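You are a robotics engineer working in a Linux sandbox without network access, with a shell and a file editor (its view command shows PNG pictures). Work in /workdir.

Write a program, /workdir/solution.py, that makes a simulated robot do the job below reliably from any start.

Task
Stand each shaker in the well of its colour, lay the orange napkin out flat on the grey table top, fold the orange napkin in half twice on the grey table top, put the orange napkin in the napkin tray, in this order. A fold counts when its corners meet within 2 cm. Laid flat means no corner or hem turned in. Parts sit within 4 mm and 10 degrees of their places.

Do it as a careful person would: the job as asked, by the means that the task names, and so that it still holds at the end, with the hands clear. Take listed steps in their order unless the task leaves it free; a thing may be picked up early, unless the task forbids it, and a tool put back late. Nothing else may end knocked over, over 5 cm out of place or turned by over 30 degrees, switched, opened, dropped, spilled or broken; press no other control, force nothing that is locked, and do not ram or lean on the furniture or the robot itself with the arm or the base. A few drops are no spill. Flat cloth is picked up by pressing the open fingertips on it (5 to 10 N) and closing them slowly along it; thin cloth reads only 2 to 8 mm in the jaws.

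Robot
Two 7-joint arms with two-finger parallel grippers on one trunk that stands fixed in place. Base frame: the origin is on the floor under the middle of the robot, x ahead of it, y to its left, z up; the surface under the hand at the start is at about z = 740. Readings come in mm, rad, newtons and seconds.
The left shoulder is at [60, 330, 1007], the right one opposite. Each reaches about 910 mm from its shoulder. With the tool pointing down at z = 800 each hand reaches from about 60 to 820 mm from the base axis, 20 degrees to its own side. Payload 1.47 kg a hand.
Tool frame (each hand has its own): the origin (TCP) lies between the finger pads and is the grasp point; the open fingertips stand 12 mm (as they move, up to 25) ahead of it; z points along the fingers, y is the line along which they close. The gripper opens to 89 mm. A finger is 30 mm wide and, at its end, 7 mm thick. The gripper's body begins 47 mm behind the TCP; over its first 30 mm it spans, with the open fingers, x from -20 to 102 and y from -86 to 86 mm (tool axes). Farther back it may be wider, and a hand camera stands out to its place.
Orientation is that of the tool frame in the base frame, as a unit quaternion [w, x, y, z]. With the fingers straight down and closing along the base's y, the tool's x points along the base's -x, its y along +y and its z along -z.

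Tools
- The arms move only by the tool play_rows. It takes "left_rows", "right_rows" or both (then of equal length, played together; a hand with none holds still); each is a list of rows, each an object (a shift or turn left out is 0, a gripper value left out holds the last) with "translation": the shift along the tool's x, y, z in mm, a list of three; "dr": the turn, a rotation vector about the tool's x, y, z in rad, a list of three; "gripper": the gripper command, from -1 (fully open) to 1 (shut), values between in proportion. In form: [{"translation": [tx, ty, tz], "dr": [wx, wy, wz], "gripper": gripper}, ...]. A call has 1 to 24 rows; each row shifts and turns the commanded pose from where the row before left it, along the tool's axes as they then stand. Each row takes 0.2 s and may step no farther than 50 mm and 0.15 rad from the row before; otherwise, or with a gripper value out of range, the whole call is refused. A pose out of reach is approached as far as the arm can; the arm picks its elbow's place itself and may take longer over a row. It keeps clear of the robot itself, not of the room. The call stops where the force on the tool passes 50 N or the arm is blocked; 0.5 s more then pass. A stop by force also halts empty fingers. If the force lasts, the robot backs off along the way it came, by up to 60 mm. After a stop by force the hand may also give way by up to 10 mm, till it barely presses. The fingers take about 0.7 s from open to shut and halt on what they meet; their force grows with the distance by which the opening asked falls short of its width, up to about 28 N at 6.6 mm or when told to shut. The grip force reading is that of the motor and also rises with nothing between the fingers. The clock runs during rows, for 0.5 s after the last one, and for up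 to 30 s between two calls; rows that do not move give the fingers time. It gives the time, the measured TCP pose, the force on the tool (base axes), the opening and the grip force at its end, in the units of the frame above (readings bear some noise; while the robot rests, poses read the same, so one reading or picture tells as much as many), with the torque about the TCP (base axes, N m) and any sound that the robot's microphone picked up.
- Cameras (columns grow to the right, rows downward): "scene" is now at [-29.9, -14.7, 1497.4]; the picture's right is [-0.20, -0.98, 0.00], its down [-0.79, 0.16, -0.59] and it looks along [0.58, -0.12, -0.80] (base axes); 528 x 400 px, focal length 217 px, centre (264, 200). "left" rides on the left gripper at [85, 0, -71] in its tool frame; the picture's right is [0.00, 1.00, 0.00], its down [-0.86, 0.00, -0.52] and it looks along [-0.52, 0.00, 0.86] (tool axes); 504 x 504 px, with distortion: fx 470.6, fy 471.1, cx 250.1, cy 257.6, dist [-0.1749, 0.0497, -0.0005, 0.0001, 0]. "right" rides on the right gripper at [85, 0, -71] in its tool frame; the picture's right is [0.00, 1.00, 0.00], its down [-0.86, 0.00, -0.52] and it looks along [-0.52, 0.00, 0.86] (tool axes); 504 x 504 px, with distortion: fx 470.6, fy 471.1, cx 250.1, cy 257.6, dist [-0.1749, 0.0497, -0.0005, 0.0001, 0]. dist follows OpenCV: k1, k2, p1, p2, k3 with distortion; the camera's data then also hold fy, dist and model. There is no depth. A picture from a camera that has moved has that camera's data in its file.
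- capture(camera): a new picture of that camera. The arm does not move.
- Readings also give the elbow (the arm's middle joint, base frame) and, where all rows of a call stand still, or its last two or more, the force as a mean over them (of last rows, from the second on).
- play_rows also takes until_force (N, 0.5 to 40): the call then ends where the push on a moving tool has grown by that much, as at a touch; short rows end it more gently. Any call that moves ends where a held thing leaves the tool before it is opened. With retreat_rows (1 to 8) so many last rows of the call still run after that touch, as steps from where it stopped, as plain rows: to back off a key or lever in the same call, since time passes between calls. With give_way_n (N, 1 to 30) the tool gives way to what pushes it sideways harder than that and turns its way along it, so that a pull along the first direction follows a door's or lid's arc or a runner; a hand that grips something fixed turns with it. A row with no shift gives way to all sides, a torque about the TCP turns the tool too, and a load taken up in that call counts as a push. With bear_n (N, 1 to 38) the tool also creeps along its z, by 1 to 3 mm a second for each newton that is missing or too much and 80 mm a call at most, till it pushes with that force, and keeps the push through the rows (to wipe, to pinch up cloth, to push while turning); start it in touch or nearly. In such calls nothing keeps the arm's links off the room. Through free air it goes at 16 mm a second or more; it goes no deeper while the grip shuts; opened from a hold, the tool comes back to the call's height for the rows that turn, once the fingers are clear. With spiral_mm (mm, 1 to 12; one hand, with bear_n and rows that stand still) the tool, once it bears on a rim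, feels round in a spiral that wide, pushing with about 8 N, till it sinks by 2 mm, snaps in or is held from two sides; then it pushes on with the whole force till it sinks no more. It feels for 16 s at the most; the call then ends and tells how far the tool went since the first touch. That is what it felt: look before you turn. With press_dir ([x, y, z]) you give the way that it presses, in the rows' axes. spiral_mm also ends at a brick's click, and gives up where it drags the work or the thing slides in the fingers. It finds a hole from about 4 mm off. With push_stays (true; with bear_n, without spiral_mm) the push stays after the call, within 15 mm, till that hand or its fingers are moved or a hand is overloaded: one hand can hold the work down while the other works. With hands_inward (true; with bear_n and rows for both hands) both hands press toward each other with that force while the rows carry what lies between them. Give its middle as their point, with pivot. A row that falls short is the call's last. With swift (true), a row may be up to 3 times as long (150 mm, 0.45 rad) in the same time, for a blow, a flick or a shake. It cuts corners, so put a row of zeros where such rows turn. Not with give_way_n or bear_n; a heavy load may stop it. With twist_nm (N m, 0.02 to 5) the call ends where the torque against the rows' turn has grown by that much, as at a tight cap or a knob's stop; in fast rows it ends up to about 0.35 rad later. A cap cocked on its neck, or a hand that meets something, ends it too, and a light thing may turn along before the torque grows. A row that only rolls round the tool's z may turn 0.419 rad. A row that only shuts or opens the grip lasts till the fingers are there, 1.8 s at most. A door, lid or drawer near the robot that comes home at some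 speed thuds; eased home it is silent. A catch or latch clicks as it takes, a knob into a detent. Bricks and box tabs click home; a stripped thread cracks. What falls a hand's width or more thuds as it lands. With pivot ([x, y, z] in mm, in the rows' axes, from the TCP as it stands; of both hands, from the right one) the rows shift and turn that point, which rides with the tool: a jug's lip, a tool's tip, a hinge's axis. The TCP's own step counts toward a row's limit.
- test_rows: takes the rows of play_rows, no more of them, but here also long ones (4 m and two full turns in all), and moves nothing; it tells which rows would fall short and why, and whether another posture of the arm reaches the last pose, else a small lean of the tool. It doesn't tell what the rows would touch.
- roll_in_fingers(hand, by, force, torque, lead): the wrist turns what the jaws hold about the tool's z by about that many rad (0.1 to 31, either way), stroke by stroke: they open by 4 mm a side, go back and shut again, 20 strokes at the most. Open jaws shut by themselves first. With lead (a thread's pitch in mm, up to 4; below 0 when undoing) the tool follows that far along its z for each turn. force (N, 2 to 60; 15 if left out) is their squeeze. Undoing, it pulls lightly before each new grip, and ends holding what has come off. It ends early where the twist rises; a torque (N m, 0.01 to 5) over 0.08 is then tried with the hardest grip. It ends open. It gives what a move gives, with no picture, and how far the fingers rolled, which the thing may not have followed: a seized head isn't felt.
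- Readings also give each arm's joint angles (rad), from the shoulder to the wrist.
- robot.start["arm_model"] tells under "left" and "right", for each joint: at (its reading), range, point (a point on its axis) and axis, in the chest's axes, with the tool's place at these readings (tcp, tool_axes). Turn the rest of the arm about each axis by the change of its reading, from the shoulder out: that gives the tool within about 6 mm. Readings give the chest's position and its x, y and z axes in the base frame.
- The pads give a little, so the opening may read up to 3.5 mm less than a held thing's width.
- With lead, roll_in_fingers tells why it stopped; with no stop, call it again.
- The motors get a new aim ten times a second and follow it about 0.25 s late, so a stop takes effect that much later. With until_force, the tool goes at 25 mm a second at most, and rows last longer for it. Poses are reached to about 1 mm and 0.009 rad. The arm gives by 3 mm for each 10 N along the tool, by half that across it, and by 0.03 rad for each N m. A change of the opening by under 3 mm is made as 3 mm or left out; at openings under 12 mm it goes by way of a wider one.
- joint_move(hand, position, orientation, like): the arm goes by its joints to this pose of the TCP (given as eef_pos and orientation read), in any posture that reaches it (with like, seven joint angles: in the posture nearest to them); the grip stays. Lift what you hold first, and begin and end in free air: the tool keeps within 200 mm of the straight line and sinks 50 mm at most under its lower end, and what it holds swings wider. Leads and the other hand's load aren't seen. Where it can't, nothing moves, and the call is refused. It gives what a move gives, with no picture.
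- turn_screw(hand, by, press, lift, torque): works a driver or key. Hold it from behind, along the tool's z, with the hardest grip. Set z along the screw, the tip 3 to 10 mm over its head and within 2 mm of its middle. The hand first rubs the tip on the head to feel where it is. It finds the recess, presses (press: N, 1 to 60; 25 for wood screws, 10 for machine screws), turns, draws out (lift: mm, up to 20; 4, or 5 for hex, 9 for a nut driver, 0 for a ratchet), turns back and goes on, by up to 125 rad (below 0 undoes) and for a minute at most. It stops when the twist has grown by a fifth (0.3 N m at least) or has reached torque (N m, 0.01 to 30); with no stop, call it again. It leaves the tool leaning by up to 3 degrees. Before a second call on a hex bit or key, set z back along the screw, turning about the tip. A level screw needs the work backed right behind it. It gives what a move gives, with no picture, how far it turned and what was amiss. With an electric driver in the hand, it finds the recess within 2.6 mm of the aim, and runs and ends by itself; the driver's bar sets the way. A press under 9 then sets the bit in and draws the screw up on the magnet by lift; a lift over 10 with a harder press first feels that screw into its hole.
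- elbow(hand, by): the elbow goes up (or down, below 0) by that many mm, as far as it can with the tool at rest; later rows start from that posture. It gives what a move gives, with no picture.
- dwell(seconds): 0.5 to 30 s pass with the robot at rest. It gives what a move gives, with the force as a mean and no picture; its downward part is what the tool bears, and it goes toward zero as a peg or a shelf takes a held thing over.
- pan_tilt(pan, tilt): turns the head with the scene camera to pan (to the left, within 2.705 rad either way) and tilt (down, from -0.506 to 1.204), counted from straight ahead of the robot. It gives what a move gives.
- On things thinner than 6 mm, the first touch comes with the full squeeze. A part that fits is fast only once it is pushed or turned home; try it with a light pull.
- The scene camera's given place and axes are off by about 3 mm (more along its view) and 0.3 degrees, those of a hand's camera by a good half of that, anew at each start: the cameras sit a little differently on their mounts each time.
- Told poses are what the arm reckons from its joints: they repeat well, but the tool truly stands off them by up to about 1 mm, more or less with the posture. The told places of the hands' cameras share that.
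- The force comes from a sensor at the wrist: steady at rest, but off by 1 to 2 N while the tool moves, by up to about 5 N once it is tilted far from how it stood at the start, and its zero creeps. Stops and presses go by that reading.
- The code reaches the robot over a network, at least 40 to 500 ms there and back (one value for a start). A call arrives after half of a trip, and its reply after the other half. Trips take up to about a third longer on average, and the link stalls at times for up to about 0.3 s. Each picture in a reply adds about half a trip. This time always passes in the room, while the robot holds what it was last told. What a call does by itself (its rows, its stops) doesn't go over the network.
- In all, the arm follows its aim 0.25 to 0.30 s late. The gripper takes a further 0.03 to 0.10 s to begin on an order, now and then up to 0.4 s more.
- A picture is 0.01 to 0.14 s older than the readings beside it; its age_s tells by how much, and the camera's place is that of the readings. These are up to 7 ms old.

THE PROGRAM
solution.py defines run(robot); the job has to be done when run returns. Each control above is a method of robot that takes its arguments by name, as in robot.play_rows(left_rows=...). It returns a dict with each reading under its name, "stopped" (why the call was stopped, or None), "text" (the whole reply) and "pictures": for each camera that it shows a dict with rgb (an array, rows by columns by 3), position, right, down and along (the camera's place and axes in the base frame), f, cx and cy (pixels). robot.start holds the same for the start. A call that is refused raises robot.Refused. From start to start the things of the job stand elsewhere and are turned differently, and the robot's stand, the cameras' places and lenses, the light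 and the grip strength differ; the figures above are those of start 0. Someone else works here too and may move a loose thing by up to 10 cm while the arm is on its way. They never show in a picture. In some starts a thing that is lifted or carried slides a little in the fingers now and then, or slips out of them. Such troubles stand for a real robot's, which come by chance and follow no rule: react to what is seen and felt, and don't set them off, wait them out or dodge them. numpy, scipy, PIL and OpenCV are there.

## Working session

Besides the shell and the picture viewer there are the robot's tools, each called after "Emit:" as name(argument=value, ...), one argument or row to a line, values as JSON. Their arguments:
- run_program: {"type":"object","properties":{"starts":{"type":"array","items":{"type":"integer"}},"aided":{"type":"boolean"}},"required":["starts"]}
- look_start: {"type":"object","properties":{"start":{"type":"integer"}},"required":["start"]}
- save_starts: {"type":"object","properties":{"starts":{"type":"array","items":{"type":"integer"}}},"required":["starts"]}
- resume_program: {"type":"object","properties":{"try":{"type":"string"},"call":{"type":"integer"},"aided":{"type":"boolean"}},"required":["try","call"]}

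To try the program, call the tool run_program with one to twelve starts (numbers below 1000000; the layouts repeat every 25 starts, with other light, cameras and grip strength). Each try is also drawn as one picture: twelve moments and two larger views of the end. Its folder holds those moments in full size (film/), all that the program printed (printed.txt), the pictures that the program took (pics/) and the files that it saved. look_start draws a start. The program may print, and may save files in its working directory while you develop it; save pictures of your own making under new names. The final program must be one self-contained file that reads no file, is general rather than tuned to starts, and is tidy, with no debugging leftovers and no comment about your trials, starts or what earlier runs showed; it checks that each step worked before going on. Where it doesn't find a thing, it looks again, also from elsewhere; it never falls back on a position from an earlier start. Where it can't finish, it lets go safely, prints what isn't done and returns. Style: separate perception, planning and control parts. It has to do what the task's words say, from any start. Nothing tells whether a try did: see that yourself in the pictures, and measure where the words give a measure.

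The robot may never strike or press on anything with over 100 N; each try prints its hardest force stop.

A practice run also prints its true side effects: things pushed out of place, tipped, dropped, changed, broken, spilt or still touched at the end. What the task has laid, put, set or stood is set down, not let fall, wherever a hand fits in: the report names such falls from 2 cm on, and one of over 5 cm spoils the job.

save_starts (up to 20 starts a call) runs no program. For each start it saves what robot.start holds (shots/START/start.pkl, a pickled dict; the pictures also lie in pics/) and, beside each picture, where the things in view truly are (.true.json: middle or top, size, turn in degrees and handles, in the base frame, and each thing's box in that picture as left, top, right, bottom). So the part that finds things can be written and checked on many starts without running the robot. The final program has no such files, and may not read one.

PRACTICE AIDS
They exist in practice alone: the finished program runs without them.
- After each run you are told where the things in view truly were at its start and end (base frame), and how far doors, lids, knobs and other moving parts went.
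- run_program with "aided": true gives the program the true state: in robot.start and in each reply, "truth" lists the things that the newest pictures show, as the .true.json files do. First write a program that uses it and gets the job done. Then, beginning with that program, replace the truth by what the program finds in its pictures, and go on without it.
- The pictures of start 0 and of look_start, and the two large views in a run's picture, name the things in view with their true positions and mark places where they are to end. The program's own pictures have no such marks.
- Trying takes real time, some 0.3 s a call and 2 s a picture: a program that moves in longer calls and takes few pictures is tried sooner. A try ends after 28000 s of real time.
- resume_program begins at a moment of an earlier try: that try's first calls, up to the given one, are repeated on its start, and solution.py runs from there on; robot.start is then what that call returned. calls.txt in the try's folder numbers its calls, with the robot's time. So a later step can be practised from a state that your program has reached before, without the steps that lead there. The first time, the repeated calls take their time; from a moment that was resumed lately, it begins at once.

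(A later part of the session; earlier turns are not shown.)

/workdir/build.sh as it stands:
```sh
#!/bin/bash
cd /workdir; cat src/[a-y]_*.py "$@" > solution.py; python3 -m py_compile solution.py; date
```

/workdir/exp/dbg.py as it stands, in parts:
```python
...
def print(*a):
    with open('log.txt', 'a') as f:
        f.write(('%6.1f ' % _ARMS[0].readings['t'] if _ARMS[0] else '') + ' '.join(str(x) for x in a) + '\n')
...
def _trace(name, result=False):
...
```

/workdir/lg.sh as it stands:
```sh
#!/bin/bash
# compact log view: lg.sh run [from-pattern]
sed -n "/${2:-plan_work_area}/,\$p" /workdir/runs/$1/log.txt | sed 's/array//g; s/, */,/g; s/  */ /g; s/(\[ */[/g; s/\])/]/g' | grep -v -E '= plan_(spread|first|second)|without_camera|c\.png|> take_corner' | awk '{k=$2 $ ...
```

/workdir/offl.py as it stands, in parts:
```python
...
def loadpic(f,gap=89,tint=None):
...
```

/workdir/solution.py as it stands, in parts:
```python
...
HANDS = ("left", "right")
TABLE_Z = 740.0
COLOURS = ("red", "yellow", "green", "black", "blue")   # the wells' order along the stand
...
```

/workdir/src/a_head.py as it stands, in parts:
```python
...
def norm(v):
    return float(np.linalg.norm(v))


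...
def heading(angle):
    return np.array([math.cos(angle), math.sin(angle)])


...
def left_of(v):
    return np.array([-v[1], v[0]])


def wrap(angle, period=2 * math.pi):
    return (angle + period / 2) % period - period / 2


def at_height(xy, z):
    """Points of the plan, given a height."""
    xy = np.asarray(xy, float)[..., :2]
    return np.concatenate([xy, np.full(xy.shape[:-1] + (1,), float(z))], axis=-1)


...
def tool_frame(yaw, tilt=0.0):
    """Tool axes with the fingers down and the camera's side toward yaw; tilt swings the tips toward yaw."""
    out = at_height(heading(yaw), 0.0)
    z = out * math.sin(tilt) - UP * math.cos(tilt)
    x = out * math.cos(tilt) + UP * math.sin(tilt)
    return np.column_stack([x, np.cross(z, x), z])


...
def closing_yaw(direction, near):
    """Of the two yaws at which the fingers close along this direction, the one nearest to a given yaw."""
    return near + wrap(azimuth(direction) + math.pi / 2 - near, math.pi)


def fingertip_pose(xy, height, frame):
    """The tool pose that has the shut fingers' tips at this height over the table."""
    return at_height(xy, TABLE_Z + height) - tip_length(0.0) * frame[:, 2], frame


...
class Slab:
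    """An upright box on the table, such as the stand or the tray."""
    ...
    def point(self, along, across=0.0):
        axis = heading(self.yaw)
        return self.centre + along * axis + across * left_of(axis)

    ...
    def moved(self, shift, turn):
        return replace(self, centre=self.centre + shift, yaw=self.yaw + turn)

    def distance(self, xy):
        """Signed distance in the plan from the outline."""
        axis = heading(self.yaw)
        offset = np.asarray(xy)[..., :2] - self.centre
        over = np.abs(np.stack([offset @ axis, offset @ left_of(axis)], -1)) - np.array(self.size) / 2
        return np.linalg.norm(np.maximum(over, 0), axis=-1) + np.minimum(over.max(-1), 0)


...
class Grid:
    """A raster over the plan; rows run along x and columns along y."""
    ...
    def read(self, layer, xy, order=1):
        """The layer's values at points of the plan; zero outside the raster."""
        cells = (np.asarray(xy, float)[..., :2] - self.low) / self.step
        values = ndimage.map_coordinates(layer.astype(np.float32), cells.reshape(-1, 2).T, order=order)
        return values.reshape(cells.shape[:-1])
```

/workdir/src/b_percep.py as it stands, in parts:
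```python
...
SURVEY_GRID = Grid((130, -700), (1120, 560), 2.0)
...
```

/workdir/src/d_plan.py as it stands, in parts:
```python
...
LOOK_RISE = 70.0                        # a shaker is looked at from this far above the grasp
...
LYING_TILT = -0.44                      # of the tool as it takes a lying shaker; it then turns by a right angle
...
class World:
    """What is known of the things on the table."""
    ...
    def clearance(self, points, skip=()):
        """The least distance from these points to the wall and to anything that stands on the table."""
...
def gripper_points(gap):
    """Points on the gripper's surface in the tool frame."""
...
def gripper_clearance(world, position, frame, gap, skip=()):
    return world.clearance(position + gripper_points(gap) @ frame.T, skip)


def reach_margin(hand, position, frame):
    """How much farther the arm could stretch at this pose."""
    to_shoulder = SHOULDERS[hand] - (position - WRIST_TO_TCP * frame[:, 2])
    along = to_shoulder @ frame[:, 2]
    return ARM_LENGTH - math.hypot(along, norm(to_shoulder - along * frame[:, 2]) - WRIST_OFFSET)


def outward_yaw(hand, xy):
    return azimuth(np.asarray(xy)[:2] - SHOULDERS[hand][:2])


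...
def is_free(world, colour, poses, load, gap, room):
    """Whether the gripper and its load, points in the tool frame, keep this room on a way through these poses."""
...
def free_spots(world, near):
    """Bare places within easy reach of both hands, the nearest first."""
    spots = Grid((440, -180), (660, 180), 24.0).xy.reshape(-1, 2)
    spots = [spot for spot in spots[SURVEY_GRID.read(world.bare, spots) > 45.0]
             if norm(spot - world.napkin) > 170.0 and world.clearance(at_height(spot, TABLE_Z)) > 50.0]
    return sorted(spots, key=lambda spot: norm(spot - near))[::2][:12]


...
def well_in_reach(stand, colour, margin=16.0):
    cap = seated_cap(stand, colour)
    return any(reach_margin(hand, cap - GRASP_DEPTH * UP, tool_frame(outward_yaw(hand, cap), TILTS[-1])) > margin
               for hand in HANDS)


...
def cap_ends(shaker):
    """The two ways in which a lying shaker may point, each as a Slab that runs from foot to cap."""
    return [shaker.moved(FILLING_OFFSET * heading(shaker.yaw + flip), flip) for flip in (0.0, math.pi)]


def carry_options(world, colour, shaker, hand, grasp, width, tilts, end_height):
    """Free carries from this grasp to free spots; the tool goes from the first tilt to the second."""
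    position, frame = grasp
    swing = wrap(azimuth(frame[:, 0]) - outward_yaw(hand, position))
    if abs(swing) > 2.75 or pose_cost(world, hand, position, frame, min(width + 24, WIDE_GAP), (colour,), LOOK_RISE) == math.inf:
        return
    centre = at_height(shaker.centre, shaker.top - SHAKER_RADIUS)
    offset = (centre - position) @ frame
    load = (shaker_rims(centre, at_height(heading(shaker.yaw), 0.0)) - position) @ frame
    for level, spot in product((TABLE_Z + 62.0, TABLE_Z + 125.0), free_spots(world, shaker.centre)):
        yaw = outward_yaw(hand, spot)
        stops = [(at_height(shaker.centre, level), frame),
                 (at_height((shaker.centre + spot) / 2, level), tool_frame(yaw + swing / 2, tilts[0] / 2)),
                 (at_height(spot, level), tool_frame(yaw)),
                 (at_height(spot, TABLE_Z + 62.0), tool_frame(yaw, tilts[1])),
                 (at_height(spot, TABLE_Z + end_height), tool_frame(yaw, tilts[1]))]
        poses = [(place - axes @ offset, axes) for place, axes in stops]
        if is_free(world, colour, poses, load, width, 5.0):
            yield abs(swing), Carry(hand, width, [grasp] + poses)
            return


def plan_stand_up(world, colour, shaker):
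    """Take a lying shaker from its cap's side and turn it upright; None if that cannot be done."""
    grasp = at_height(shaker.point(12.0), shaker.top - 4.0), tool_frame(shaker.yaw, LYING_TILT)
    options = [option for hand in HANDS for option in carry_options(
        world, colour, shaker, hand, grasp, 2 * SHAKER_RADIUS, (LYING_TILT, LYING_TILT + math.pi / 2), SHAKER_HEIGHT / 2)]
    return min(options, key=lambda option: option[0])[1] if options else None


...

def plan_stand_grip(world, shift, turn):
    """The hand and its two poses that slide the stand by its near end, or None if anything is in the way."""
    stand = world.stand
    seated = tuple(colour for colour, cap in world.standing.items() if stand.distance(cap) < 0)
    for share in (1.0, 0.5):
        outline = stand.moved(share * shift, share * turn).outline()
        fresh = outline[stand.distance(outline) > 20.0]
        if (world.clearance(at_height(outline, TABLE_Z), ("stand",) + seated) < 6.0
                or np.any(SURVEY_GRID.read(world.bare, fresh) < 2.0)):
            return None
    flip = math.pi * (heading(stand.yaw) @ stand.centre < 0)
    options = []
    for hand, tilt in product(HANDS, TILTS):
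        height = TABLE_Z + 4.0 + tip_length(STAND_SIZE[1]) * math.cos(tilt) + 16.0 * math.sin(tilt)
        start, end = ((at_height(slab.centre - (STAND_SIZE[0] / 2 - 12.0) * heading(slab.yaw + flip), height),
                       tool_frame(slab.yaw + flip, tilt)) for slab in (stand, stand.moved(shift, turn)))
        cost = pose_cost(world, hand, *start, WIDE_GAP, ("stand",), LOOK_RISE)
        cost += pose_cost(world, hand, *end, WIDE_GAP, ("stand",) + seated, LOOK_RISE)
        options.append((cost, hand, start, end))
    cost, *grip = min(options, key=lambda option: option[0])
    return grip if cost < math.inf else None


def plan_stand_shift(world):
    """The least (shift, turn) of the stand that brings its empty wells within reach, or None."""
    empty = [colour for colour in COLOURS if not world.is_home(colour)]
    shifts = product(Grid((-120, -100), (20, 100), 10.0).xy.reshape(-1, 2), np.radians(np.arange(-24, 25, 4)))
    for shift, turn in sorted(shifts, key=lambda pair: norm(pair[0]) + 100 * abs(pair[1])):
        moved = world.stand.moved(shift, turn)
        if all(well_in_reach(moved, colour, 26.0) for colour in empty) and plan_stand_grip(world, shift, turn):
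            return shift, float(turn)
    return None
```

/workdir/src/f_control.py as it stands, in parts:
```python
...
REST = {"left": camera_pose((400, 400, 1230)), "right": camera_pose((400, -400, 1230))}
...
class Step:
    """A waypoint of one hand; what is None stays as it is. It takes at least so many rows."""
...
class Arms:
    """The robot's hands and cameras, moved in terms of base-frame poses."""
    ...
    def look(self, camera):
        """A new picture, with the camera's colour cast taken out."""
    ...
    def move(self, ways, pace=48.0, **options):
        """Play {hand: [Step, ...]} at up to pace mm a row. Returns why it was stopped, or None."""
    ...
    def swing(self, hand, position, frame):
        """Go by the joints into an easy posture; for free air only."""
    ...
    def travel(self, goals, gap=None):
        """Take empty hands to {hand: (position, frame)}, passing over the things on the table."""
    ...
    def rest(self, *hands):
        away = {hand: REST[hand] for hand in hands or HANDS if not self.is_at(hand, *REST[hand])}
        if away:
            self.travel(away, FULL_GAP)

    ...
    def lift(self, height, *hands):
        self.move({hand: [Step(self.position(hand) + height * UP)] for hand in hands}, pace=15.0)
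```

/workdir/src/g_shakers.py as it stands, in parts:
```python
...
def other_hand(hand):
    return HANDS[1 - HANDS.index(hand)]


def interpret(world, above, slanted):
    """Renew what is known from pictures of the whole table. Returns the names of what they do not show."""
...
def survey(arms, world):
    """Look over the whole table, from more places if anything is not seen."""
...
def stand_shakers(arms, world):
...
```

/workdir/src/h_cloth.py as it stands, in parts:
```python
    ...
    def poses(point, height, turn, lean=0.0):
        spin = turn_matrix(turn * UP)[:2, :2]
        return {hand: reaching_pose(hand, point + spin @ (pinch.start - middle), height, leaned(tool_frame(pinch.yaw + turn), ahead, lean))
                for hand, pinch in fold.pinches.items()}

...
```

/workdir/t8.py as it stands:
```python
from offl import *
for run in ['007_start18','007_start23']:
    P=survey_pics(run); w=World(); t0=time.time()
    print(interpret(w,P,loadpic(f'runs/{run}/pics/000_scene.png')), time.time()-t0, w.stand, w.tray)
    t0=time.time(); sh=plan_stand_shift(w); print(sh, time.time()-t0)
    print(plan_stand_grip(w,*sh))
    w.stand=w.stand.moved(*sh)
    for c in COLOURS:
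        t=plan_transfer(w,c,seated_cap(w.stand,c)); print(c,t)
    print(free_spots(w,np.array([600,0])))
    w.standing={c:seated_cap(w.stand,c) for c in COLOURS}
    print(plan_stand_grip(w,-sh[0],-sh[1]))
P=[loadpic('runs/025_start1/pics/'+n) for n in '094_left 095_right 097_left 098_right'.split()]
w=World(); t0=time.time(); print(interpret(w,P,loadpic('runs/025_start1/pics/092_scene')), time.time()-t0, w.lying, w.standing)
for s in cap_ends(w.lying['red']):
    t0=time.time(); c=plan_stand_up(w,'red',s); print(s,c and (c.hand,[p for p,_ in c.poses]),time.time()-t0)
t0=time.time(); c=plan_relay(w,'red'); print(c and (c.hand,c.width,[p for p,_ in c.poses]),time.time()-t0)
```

```bash
cd /workdir; python3 - <<'EOF'
def sub(path, old, new, count=1):
    s=open(path).read()
    assert old in s, (path, old[:60])
    open(path,'w').write(s.replace(old,new,count))
sub('src/d_plan.py','''def plan_stand_grip(world, shift, turn):
    """The hand and its two poses that slide the stand by its near end, or None if anything is in the way."""
    stand = world.stand
    seated = tuple(colour for colour, cap in world.standing.items() if stand.distance(cap) < 0)
    for share in (1.0, 0.5):
        outline = stand.moved(share * shift, share * turn).outline()
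        fresh = outline[stand.distance(outline) > 20.0]
        if (world.clearance(at_height(outline, TABLE_Z), ("stand",) + seated) < 6.0
                or np.any(SURVEY_GRID.read(world.bare, fresh) < 2.0)):
            return None
    flip''','''def stand_and_load(world):
    return ("stand", *(colour for colour, cap in world.standing.items() if world.stand.distance(cap) < 0))


def stand_has_room(world, shift, turn):
    outline = np.vstack([world.stand.moved(share * shift, share * turn).outline() for share in (0.33, 0.66, 1.0)])
    fresh = outline[world.stand.distance(outline) > 20.0]
    return (world.clearance(at_height(outline, TABLE_Z), stand_and_load(world)) > 8.0
            and np.all(SURVEY_GRID.read(world.bare, fresh) > 0.0))


def plan_stand_grip(world, shift, turn):
    """The hand and its two poses that slide the stand by its near end, or None."""
    stand = world.stand
    flip''')
sub('src/d_plan.py','("stand",) + seated, LOOK_RISE)','stand_and_load(world), LOOK_RISE)')
sub('src/d_plan.py','''        if all(well_in_reach(moved, colour, 26.0) for colour in empty) and plan_stand_grip(world, shift, turn):''','''        if (all(well_in_reach(moved, colour, 26.0) for colour in empty) and stand_has_room(world, shift, turn)
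                and plan_stand_grip(world, shift, turn)):''')
EOF
cat > t11.py <<'EOF'
from offl import *
import offl
P=[loadpic('runs/025_start1/pics/'+n) for n in '094_left 095_right 097_left 098_right'.split()]
w=World(); interpret(w,P,loadpic('runs/025_start1/pics/092_scene'))
s=cap_ends(w.lying['red'])[0]
print(free_spots(w,s.centre))
grasp = at_height(s.point(12.0), s.top - 4.0), tool_frame(s.yaw, LYING_TILT)
for h in HANDS: print(h, wrap(s.yaw-outward_yaw(h,s.centre)), reach_margin(h,*grasp), gripper_clearance(w,*grasp,60,('red',)))
f0=offl.is_free
def f(world,colour,poses,load,gap,room):
    pts=np.vstack([gripper_points(gap),load])
    print([round(world.clearance(p+pts@R.T,(colour,))) for p,R in poses]); return f0(world,colour,poses,load,gap,room)
offl.is_free=f
plan_stand_up(w,'red',s)
EOF
python3 t11.py | sed 's/array//g' | cut -c1-300 | head -20; python3 t8.py | sed 's/array//g' | grep -A1 -E "^\['(l|r)|^None|^\(\(" | cut -c1-100
```

```text
[([ 656., -108.]), ([656., -84.]), ([656., -60.]), ([ 632., -108.]), ([656., -36.]), ([ 632., -156.]), ([ 632., -180.]), ([ 608., -108.]), ([ 608., -156.]), ([ 608., -180.]), ([ 584., -108.]), ([632.,  12.])]
left 3.0062095467777254 -6.6753736180994565 6.742063403726182
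right 2.1525951305159694 39.72270843880574 6.742063403726182
[30, 56, 64, 2, -16]
[30, 52, 53, 5, -7]
[30, 50, 41, 6, -10]
[30, 63, 46, -4, -13]
[30, 51, 35, 6, -17]
[30, 74, 60, -9, -9]
[30, 72, 49, 10, -7]
[30, 72, 33, -9, -15]
[30, 84, 36, 0, -11]
[30, 75, 37, 6, -14]
[30, 66, 24, 6, -14]
[30, 51, 25, 6, -12]
[59, 88, 82, 2, -16]
[59, 85, 69, 5, -7]
[59, 84, 61, 6, -10]
[59, 98, 71, -4, -13]
[59, 83, 57, 6, -17]
(([-30.,   0.]), 0.2792526803190927) 0.13060736656188965
['right', (([786.7,  20.7, 769.9]), ([[ 0.6,  0.7,  0.4],
       [ 0.6, -0.7,  0.4],
--
['right', (([786. ,  -1.4, 769.9]), ([[ 0.3,  0.9,  0.3],
       [ 0.6, -0.5,  0.6],
--
(([-70., -90.]), -0.2792526803190927) 1.8966221809387207
['left', (([755.4, 191. , 768.9]), ([[ 0.8, -0.6,  0.3],
       [-0.5, -0.8, -0.2],
--
['left', (([710.2, 128.1, 769.9]), ([[ 0.6, -0.8,  0.3],
       [-0.7, -0.6, -0.4],
```

```bash
cd /workdir; python3 - <<'EOF'
def sub(path, old, new, count=1):
    s=open(path).read()
    assert old in s, (path, old[:60])
    open(path,'w').write(s.replace(old,new,count))
sub('src/d_plan.py','''    for level, spot in product((TABLE_Z + 62.0, TABLE_Z + 125.0), free_spots(world, shaker.centre)):
        yaw = outward_yaw(hand, spot)
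        stops = [(at_height(shaker.centre, level), frame),
                 (at_height((shaker.centre + spot) / 2, level), tool_frame(yaw + swing / 2, tilts[0] / 2)),''','''    for level, spot, aside in product((TABLE_Z + 62.0, TABLE_Z + 125.0), free_spots(world, shaker.centre), (0.0, 0.6, -0.6)):
        yaw = outward_yaw(hand, spot) + aside
        stops = [(at_height(shaker.centre, level), frame),
                 (at_height((shaker.centre + spot) / 2, level), tool_frame(yaw + (swing - aside) / 2, tilts[0] / 2)),''')
sub('src/d_plan.py','if is_free(world, colour, poses, load, width, 5.0):','if is_free(world, colour, poses[::-1], load, width, 5.0):')
sub('src/d_plan.py','''    return sorted(spots, key=lambda spot: norm(spot - near))[::2][:12]''','''    return sorted(spots, key=lambda spot: norm(spot - near))''')
sub('src/d_plan.py','Grid((440, -180), (660, 180), 24.0)','Grid((440, -180), (680, 180), 30.0)')
EOF
python3 t8.py | sed 's/array//g' | tail -3 | cut -c1-400
cat > exp/e13.py <<'EOF'
def knock(arms, world, colour, rng):
    cap = world.standing[colour]
    for _ in range(60):
        a = rng.uniform(-math.pi, math.pi); d = heading(a)
        hand = 'left' if cap[1] > -40 else 'right'
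        frame = tool_frame(closing_yaw(left_of(d), outward_yaw(hand, cap)))
        p0 = fingertip_pose(cap[:2] - 44 * d, 54, frame); p1 = fingertip_pose(cap[:2] + 4 * d, 54, frame)
        land = np.array([cap[:2] + s * d for s in (20, 50, 82)])
        if (reach_margin(hand, *p1) > 15 and reach_margin(hand, *p0) > 15 and min(gripper_clearance(world, *p, 0.0, (colour,)) for p in (p0, p1)) > 6
                and world.clearance(at_height(land, 750), (colour,)) > 22 and SURVEY_GRID.read(world.bare, land[1:]).min() > -5):
            arms.rest(other_hand(hand))
            arms.travel({hand: p0}, 0.0)
            arms.move({hand: [Step(*p1)]}, pace=8.0)
            arms.lift(70, hand)
            del world.standing[colour]
            world.lying[colour] = Slab(cap[:2] + 50 * d, a, (80, 50), 776)
            print('knocked', colour, int(np.degrees(a)))
            return
    print('no knock', colour)
def shaker_truth(arms, label):
    print('   ST', label, [(t['name'][:6], np.round(t['middle']).astype(int).tolist(), t.get('turned', t.get('turn'))) for t in arms.readings.get('truth') or [] if ('shaker' in t['name'] or 'stand' in t['name']) and 'middle' in t])
for _f in 'stand_up carry_lying slide_stand put_aside'.split(): _trace(_f)
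for _f in 'find_lying lying_cap plan_stand_shift'.split(): _trace(_f, True)
def run(robot):
    import os
    arms, world = Arms(robot), World()
    start = int(os.path.basename(os.getcwd()).split('start')[1])
    try:
        for hand in HANDS: arms.swing(hand, *REST[hand])
        if start % 25 not in (18, 23):
            survey(arms, world)
            rng = np.random.default_rng(start)
            for colour in rng.permutation(COLOURS)[:4]:
                knock(arms, world, str(colour), rng)
        stand_shakers(arms, world)
    except Exception as t:
        print('TROUBLE', traceback.format_exc()[-500:])
    arms.rest()
    arms.look('scene')
    print('done')
EOF
sed -i 's/^_f = .*//' exp/dbg.py; ./build.sh exp/dbg.py exp/e13.py
```

```text
Slab(centre=([ 769.6, -117.6]), yaw=2.443460952792061, size=(74.0, 36.0), top=776.0) ('right', [([ 760.4, -109.9,  772. ]), ([ 760.4, -109.9,  816. ]), ([ 723.7, -110.2,  818.3]), ([ 682.9, -116.1,  819.8]), ([ 671.6, -131.2,  814. ]), ([ 671.6, -131.2,  784. ])]) 0.04054689407348633
Slab(centre=([ 777.2, -124. ]), yaw=5.585053606381854, size=(74.0, 36.0), top=776.0) None 0.0001556873321533203
('right', 64.0, [([ 770.6, -124.1,  770. ]), ([ 770.6, -124.1,  814. ]), ([ 724.9, -121.7,  814.6]), ([ 680. , -120. ,  814.8]), ([ 675.9, -121.4,  814. ]), ([ 675.9, -121.4,  770. ])]) 0.03158259391784668
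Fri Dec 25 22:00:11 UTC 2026
```

Emit:
run_program(
  starts=[18,23,7,8],
  aided=false,
)

```text
start 18: the program ran to its end; ended at 234 s after 131 calls; force stops 0; side effects: none; picture: runs/028_start18/film.png
truly, at the start (base frame, mm): cruet stand middle [876.0, 117.0, 751.0], turned 45.0 degrees; paprika shaker middle [593.0, 105.0, 772.0], turned -43.0 degrees; garlic shaker middle [689.0, -6.0, 772.0], turned -82.0 degrees; parsley shaker middle [706.0, 187.0, 772.0], turned -30.0 degrees; pepper shaker middle [678.0, 123.0, 772.0], turned 90.0 degrees; sea salt shaker middle [564.0, 279.0, 772.0], turned 175.0 degrees; orange napkin middle [463.0, -144.0, 753.0], its own corners [[393.0, -52.0, 750.0], [374.0, -214.0, 743.0], [541.0, -239.0, 741.0], [505.0, -92.0, 741.0]], 42% lying open; grey table top top [680.0, 375.0, 740.0], turned 90.0 degrees; napkin tray top [690.0, -170.0, 745.0], turned -90.0 degrees; napkin tray middle [690.0, -170.0, 752.0], turned -90.0 degrees; teal t-shirt middle [591.0, 510.0, 742.0], its own corners (two of the hem, then the upper outer ends) [[360.0, 343.0, 742.0], [360.0, 676.0, 742.0], [706.0, 762.0, 743.0], [706.0, 258.0, 743.0]], the middle of its top edge [794.0, 510.0, 742.0], 100% lying open
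truly, at the end (base frame, mm): cruet stand middle [876.0, 117.0, 751.0], turned 45.0 degrees; paprika shaker middle [593.0, 105.0, 772.0], turned -43.0 degrees; garlic shaker middle [689.0, -6.0, 772.0], turned -82.0 degrees; parsley shaker middle [706.0, 187.0, 772.0], turned -30.0 degrees; pepper shaker middle [678.0, 123.0, 772.0], turned 90.0 degrees; sea salt shaker middle [564.0, 279.0, 772.0], turned 175.0 degrees; orange napkin middle [463.0, -144.0, 753.0], its own corners [[393.0, -52.0, 750.0], [374.0, -214.0, 743.0], [541.0, -239.0, 741.0], [505.0, -92.0, 741.0]], 42% lying open; grey table top top [680.0, 375.0, 740.0], turned 90.0 degrees; napkin tray top [690.0, -170.0, 745.0], turned -90.0 degrees; spacer sleeve middle [525.0, -515.0, 753.0], turned -90.0 degrees; spacer sleeve middle [575.0, -515.0, 753.0], turned -90.0 degrees

start 23: the program ran to its end; ended at 212 s after 128 calls; force stops 0; side effects: none; picture: runs/028_start23/film.png
truly, at the start (base frame, mm): cruet stand middle [867.0, 118.0, 751.0], turned -35.0 degrees; paprika shaker middle [687.0, 47.0, 772.0], turned -78.0 degrees; garlic shaker middle [617.0, -63.0, 772.0], turned -15.0 degrees; parsley shaker middle [661.0, 165.0, 772.0], turned 148.0 degrees; pepper shaker middle [554.0, 37.0, 772.0], turned 97.0 degrees; sea salt shaker middle [476.0, 172.0, 772.0], turned 56.0 degrees; orange napkin middle [458.0, -216.0, 755.0], its own corners [[406.0, -155.0, 741.0], [416.0, -294.0, 742.0], [513.0, -300.0, 741.0], [493.0, -86.0, 741.0]], 38% lying open; grey table top top [680.0, 325.0, 740.0], turned 90.0 degrees; napkin tray top [711.0, -220.0, 745.0], turned -92.0 degrees; napkin tray middle [711.0, -220.0, 752.0], turned -92.0 degrees; spacer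 sleeve middle [525.0, -565.0, 753.0], turned -90.0 degrees; spacer sleeve middle [575.0, -565.0, 753.0], turned -90.0 degrees; thumb nut middle [635.0, -565.0, 748.0], turned 90.0 degrees; thumb nut middle [695.0, -565.0, 748.0], turned 90.0 degrees
truly, at the end (base frame, mm): cruet stand middle [859.0, 104.0, 751.0], turned -38.0 degrees; paprika shaker middle [772.0, 173.0, 780.0], turned -66.0 degrees; garlic shaker middle [815.0, 138.0, 780.0], turned 7.0 degrees; parsley shaker middle [860.0, 104.0, 780.0], turned 147.0 degrees; pepper shaker middle [903.0, 68.0, 780.0], turned 109.0 degrees; sea salt shaker middle [946.0, 34.0, 780.0], turned 41.0 degrees; orange napkin middle [458.0, -216.0, 755.0], its own corners [[406.0, -155.0, 741.0], [416.0, -294.0, 742.0], [513.0, -300.0, 741.0], [493.0, -86.0, 741.0]], 38% lying open; grey table top top [680.0, 325.0, 740.0], turned 90.0 degrees; napkin tray top [711.0, -220.0, 745.0], turned -92.0 degrees; spacer sleeve middle [525.0, -565.0, 753.0], turned -90.0 degrees; teal t-shirt middle [591.0, 460.0, 742.0], its own corners (two of the hem, then the upper outer ends) [[359.0, 294.0, 742.0], [359.0, 627.0, 742.0], [706.0, 713.0, 743.0], [706.0, 208.0, 743.0]], the middle of its top edge [794.0, 460.0, 742.0], 100% lying open

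start 7: the program ran to its end; ended at 223 s after 122 calls; force stops 0; side effects: none; picture: runs/028_start7/film.png
truly, at the start (base frame, mm): cruet stand middle [785.0, -49.0, 751.0], turned -111.0 degrees; paprika shaker middle [618.0, -140.0, 772.0], turned 135.0 degrees; garlic shaker middle [466.0, 61.0, 772.0], turned 63.0 degrees; parsley shaker middle [444.0, -216.0, 772.0], turned -76.0 degrees; pepper shaker middle [556.0, -6.0, 772.0], turned 98.0 degrees; sea salt shaker middle [458.0, -113.0, 772.0], turned 107.0 degrees; orange napkin middle [341.0, -363.0, 755.0], its own corners [[277.0, -290.0, 741.0], [285.0, -437.0, 742.0], [418.0, -443.0, 741.0], [396.0, -261.0, 741.0]], 38% lying open; grey table top top [580.0, 175.0, 740.0], turned 90.0 degrees; napkin tray top [613.0, -339.0, 745.0], turned -93.0 degrees; teal t-shirt middle [491.0, 310.0, 742.0], its own corners (two of the hem, then the upper outer ends) [[259.0, 144.0, 742.0], [259.0, 477.0, 742.0], [606.0, 563.0, 743.0], [606.0, 58.0, 743.0]], the middle of its top edge [694.0, 310.0, 742.0], 100% lying open; napkin tray middle [613.0, -339.0, 752.0], turned -93.0 degrees
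truly, at the end (base frame, mm): cruet stand middle [785.0, -49.0, 751.0], turned -111.0 degrees; paprika shaker middle [826.0, 55.0, 780.0], turned 164.0 degrees; garlic shaker middle [805.0, 3.0, 780.0], turned 70.0 degrees; parsley shaker middle [786.0, -49.0, 780.0], turned -38.0 degrees; pepper shaker middle [766.0, -101.0, 780.0], turned 113.0 degrees; sea salt shaker middle [746.0, -154.0, 780.0], turned 123.0 degrees; orange napkin middle [341.0, -363.0, 755.0], its own corners [[277.0, -290.0, 741.0], [285.0, -437.0, 742.0], [418.0, -443.0, 741.0], [396.0, -261.0, 741.0]], 38% lying open; grey table top top [580.0, 175.0, 740.0], turned 90.0 degrees; napkin tray top [613.0, -339.0, 745.0], turned -93.0 degrees; teal t-shirt middle [491.0, 310.0, 742.0], its own corners (two of the hem, then the upper outer ends) [[259.0, 144.0, 742.0], [259.0, 477.0, 742.0], [606.0, 563.0, 743.0], [606.0, 58.0, 743.0]], the middle of its top edge [694.0, 310.0, 742.0], 100% lying open

start 8: the program ran to its end; ended at 43 s after 22 calls; force stops 0; side effects: none; picture: runs/028_start8/film.png
truly, at the start (base frame, mm): cruet stand middle [731.0, -108.0, 751.0], turned -89.0 degrees; paprika shaker middle [835.0, 47.0, 772.0], turned 73.0 degrees; garlic shaker middle [525.0, -190.0, 772.0], turned 99.0 degrees; parsley shaker middle [554.0, 44.0, 772.0], turned -7.0 degrees; pepper shaker middle [593.0, -205.0, 772.0], turned -55.0 degrees; sea salt shaker middle [493.0, -56.0, 772.0], turned 16.0 degrees; orange napkin middle [414.0, -328.0, 755.0], its own corners [[353.0, -253.0, 741.0], [361.0, -400.0, 742.0], [493.0, -409.0, 741.0], [452.0, -224.0, 741.0]], 39% lying open; grey table top top [630.0, 175.0, 740.0], turned 90.0 degrees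; napkin tray top [640.0, -370.0, 745.0], turned -90.0 degrees; napkin tray middle [640.0, -370.0, 752.0], turned -90.0 degrees
truly, at the end (base frame, mm): cruet stand middle [731.0, -108.0, 751.0], turned -89.0 degrees; paprika shaker middle [835.0, 47.0, 772.0], turned 73.0 degrees; garlic shaker middle [525.0, -190.0, 772.0], turned 99.0 degrees; parsley shaker middle [554.0, 44.0, 772.0], turned -7.0 degrees; pepper shaker middle [593.0, -166.0, 772.0], turned -61.0 degrees; sea salt shaker middle [493.0, -56.0, 772.0], turned 16.0 degrees; orange napkin middle [414.0, -328.0, 755.0], its own corners [[353.0, -253.0, 741.0], [361.0, -400.0, 742.0], [493.0, -409.0, 741.0], [452.0, -224.0, 741.0]], 39% lying open; grey table top top [630.0, 175.0, 740.0], turned 90.0 degrees; napkin tray top [640.0, -370.0, 745.0], turned -90.0 degrees; teal t-shirt middle [541.0, 310.0, 742.0], its own corners (two of the hem, then the upper outer ends) [[309.0, 144.0, 742.0], [309.0, 477.0, 742.0], [656.0, 563.0, 743.0], [656.0, 58.0, 743.0]], the middle of its top edge [744.0, 310.0, 742.0], 100% lying open
```

```bash
cd /workdir; for r in runs/028_*; do echo == $r; ./lg.sh $(basename $r) . | cut -c1-190; done
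```

```text
== runs/028_start18
 6.8 > stand_shakers call 2 []
 6.8 > survey call 2 []
 12.6 = plan_stand_shift None
 12.6 Trying again: the far wells cannot be brought within reach
 12.6 > survey call 9 []
 27.4 = plan_stand_shift None
 27.4 Trying again: the far wells cannot be brought within reach
 27.4 > survey call 17 []
 40.8 = plan_stand_shift None
 40.8 Trying again: the far wells cannot be brought within reach
 40.8 > survey call 25 []
 54.1 = plan_stand_shift None
 54.1 Trying again: the far wells cannot be brought within reach
 54.1 > survey call 33 []
 69.1 = plan_stand_shift None
 69.1 Trying again: the far wells cannot be brought within reach
 69.1 > survey call 41 []
 84.0 = plan_stand_shift None
 84.0 Trying again: the far wells cannot be brought within reach
 84.0 > survey call 49 []
 97.7 = plan_stand_shift None
 97.7 Trying again: the far wells cannot be brought within reach
 97.7 > survey call 57 []
 110.8 = plan_stand_shift None
 110.8 Trying again: the far wells cannot be brought within reach
 110.8 > survey call 65 []
 124.2 = plan_stand_shift None
 124.2 Trying again: the far wells cannot be brought within reach
 124.2 > survey call 73 []
 138.3 = plan_stand_shift None
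 138.3 Trying again: the far wells cannot be brought within reach
 138.3 > survey call 81 []
 153.0 = plan_stand_shift None
 153.0 Trying again: the far wells cannot be brought within reach
 153.0 > survey call 89 []
 167.4 = plan_stand_shift None
 167.4 Trying again: the far wells cannot be brought within reach
 167.4 > survey call 97 []
 181.9 = plan_stand_shift None
 181.9 Trying again: the far wells cannot be brought within reach
 181.9 > survey call 105 []
 197.0 = plan_stand_shift None
 197.0 Trying again: the far wells cannot be brought within reach
 197.0 > survey call 113 []
 211.0 = plan_stand_shift None
 211.0 Trying again: the far wells cannot be brought within reach
 211.0 > survey call 121 []
 225.1 = plan_stand_shift None
 225.1 Trying again: the far wells cannot be brought within reach
 225.1 TROUBLE Traceback (most recent call last):
 File "solution.py",line 2035,in run
 stand_shakers(arms,world)
 ~~~~~~~~~~~~~^^^^^^^^^^^^^
 File "solution.py",line 1972,in g
 r = f(*a,**k)
 File "solution.py",line 1648,in stand_shakers
 raise Trouble("the shakers do not all get into their wells")
<run_path>.Trouble: the shakers do not all get into their wells

 233.4 done
== runs/028_start23
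 6.6 > stand_shakers call 2 []
 6.6 > survey call 2 []
 12.6 = plan_stand_shift ([-60.,-90.],-0.3490658503988659)
 12.6 > slide_stand call 9 [-0.3490658503988659]
 34.5 > survey call 17 []
 44.3 > bring_home call 25 ['blue']
 74.8 > bring_home call 41 ['black']
 102.4 > bring_home call 57 ['green']
 125.2 > bring_home call 73 ['yellow']
 146.9 > bring_home call 88 ['red']
 165.2 > survey call 102 []
 175.1 > slide_stand call 110 [0.3490658503988659]
 196.3 > survey call 118 []
 211.4 done
== runs/028_start7
 7.0 > survey call 2 []
 28.3 knocked green -98
 34.7 knocked red -71
 44.1 knocked blue 134
 54.7 knocked yellow -178
 54.7 > stand_shakers call 23 []
 54.7 > survey call 23 []
 65.0 > bring_home call 31 ['yellow']
 95.8 > bring_home call 47 ['red']
 120.6 > bring_home call 62 ['green']
 146.3 > bring_home call 76 ['black']
 170.5 > bring_home call 91 ['blue']
 196.9 > survey call 106 []
 222.8 done
== runs/028_start8
 6.5 > survey call 2 []
 27.4 knocked black 103
 27.4 no knock red
 36.1 TROUBLE Traceback (most recent call last):
 File "solution.py",line 2034,in run
 knock(arms,world,str(colour),rng)
 ~~~~~^^^^^^^^^^^^^^^^^^^^^^^^^^^^^^^
 File "solution.py",line 2012,in knock
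 arms.travel({hand: p0},0.0)
 ~~~~~~~~~~~^^^^^^^^^^^^^^^^^
 File "solution.py",line 1328,in travel
 raise Trouble(f"the {hand} hand fell short of {np.round(position)}")
<run_path>.Trouble: the right hand fell short of [ 566. -168. 819.]

 42.5 done
```

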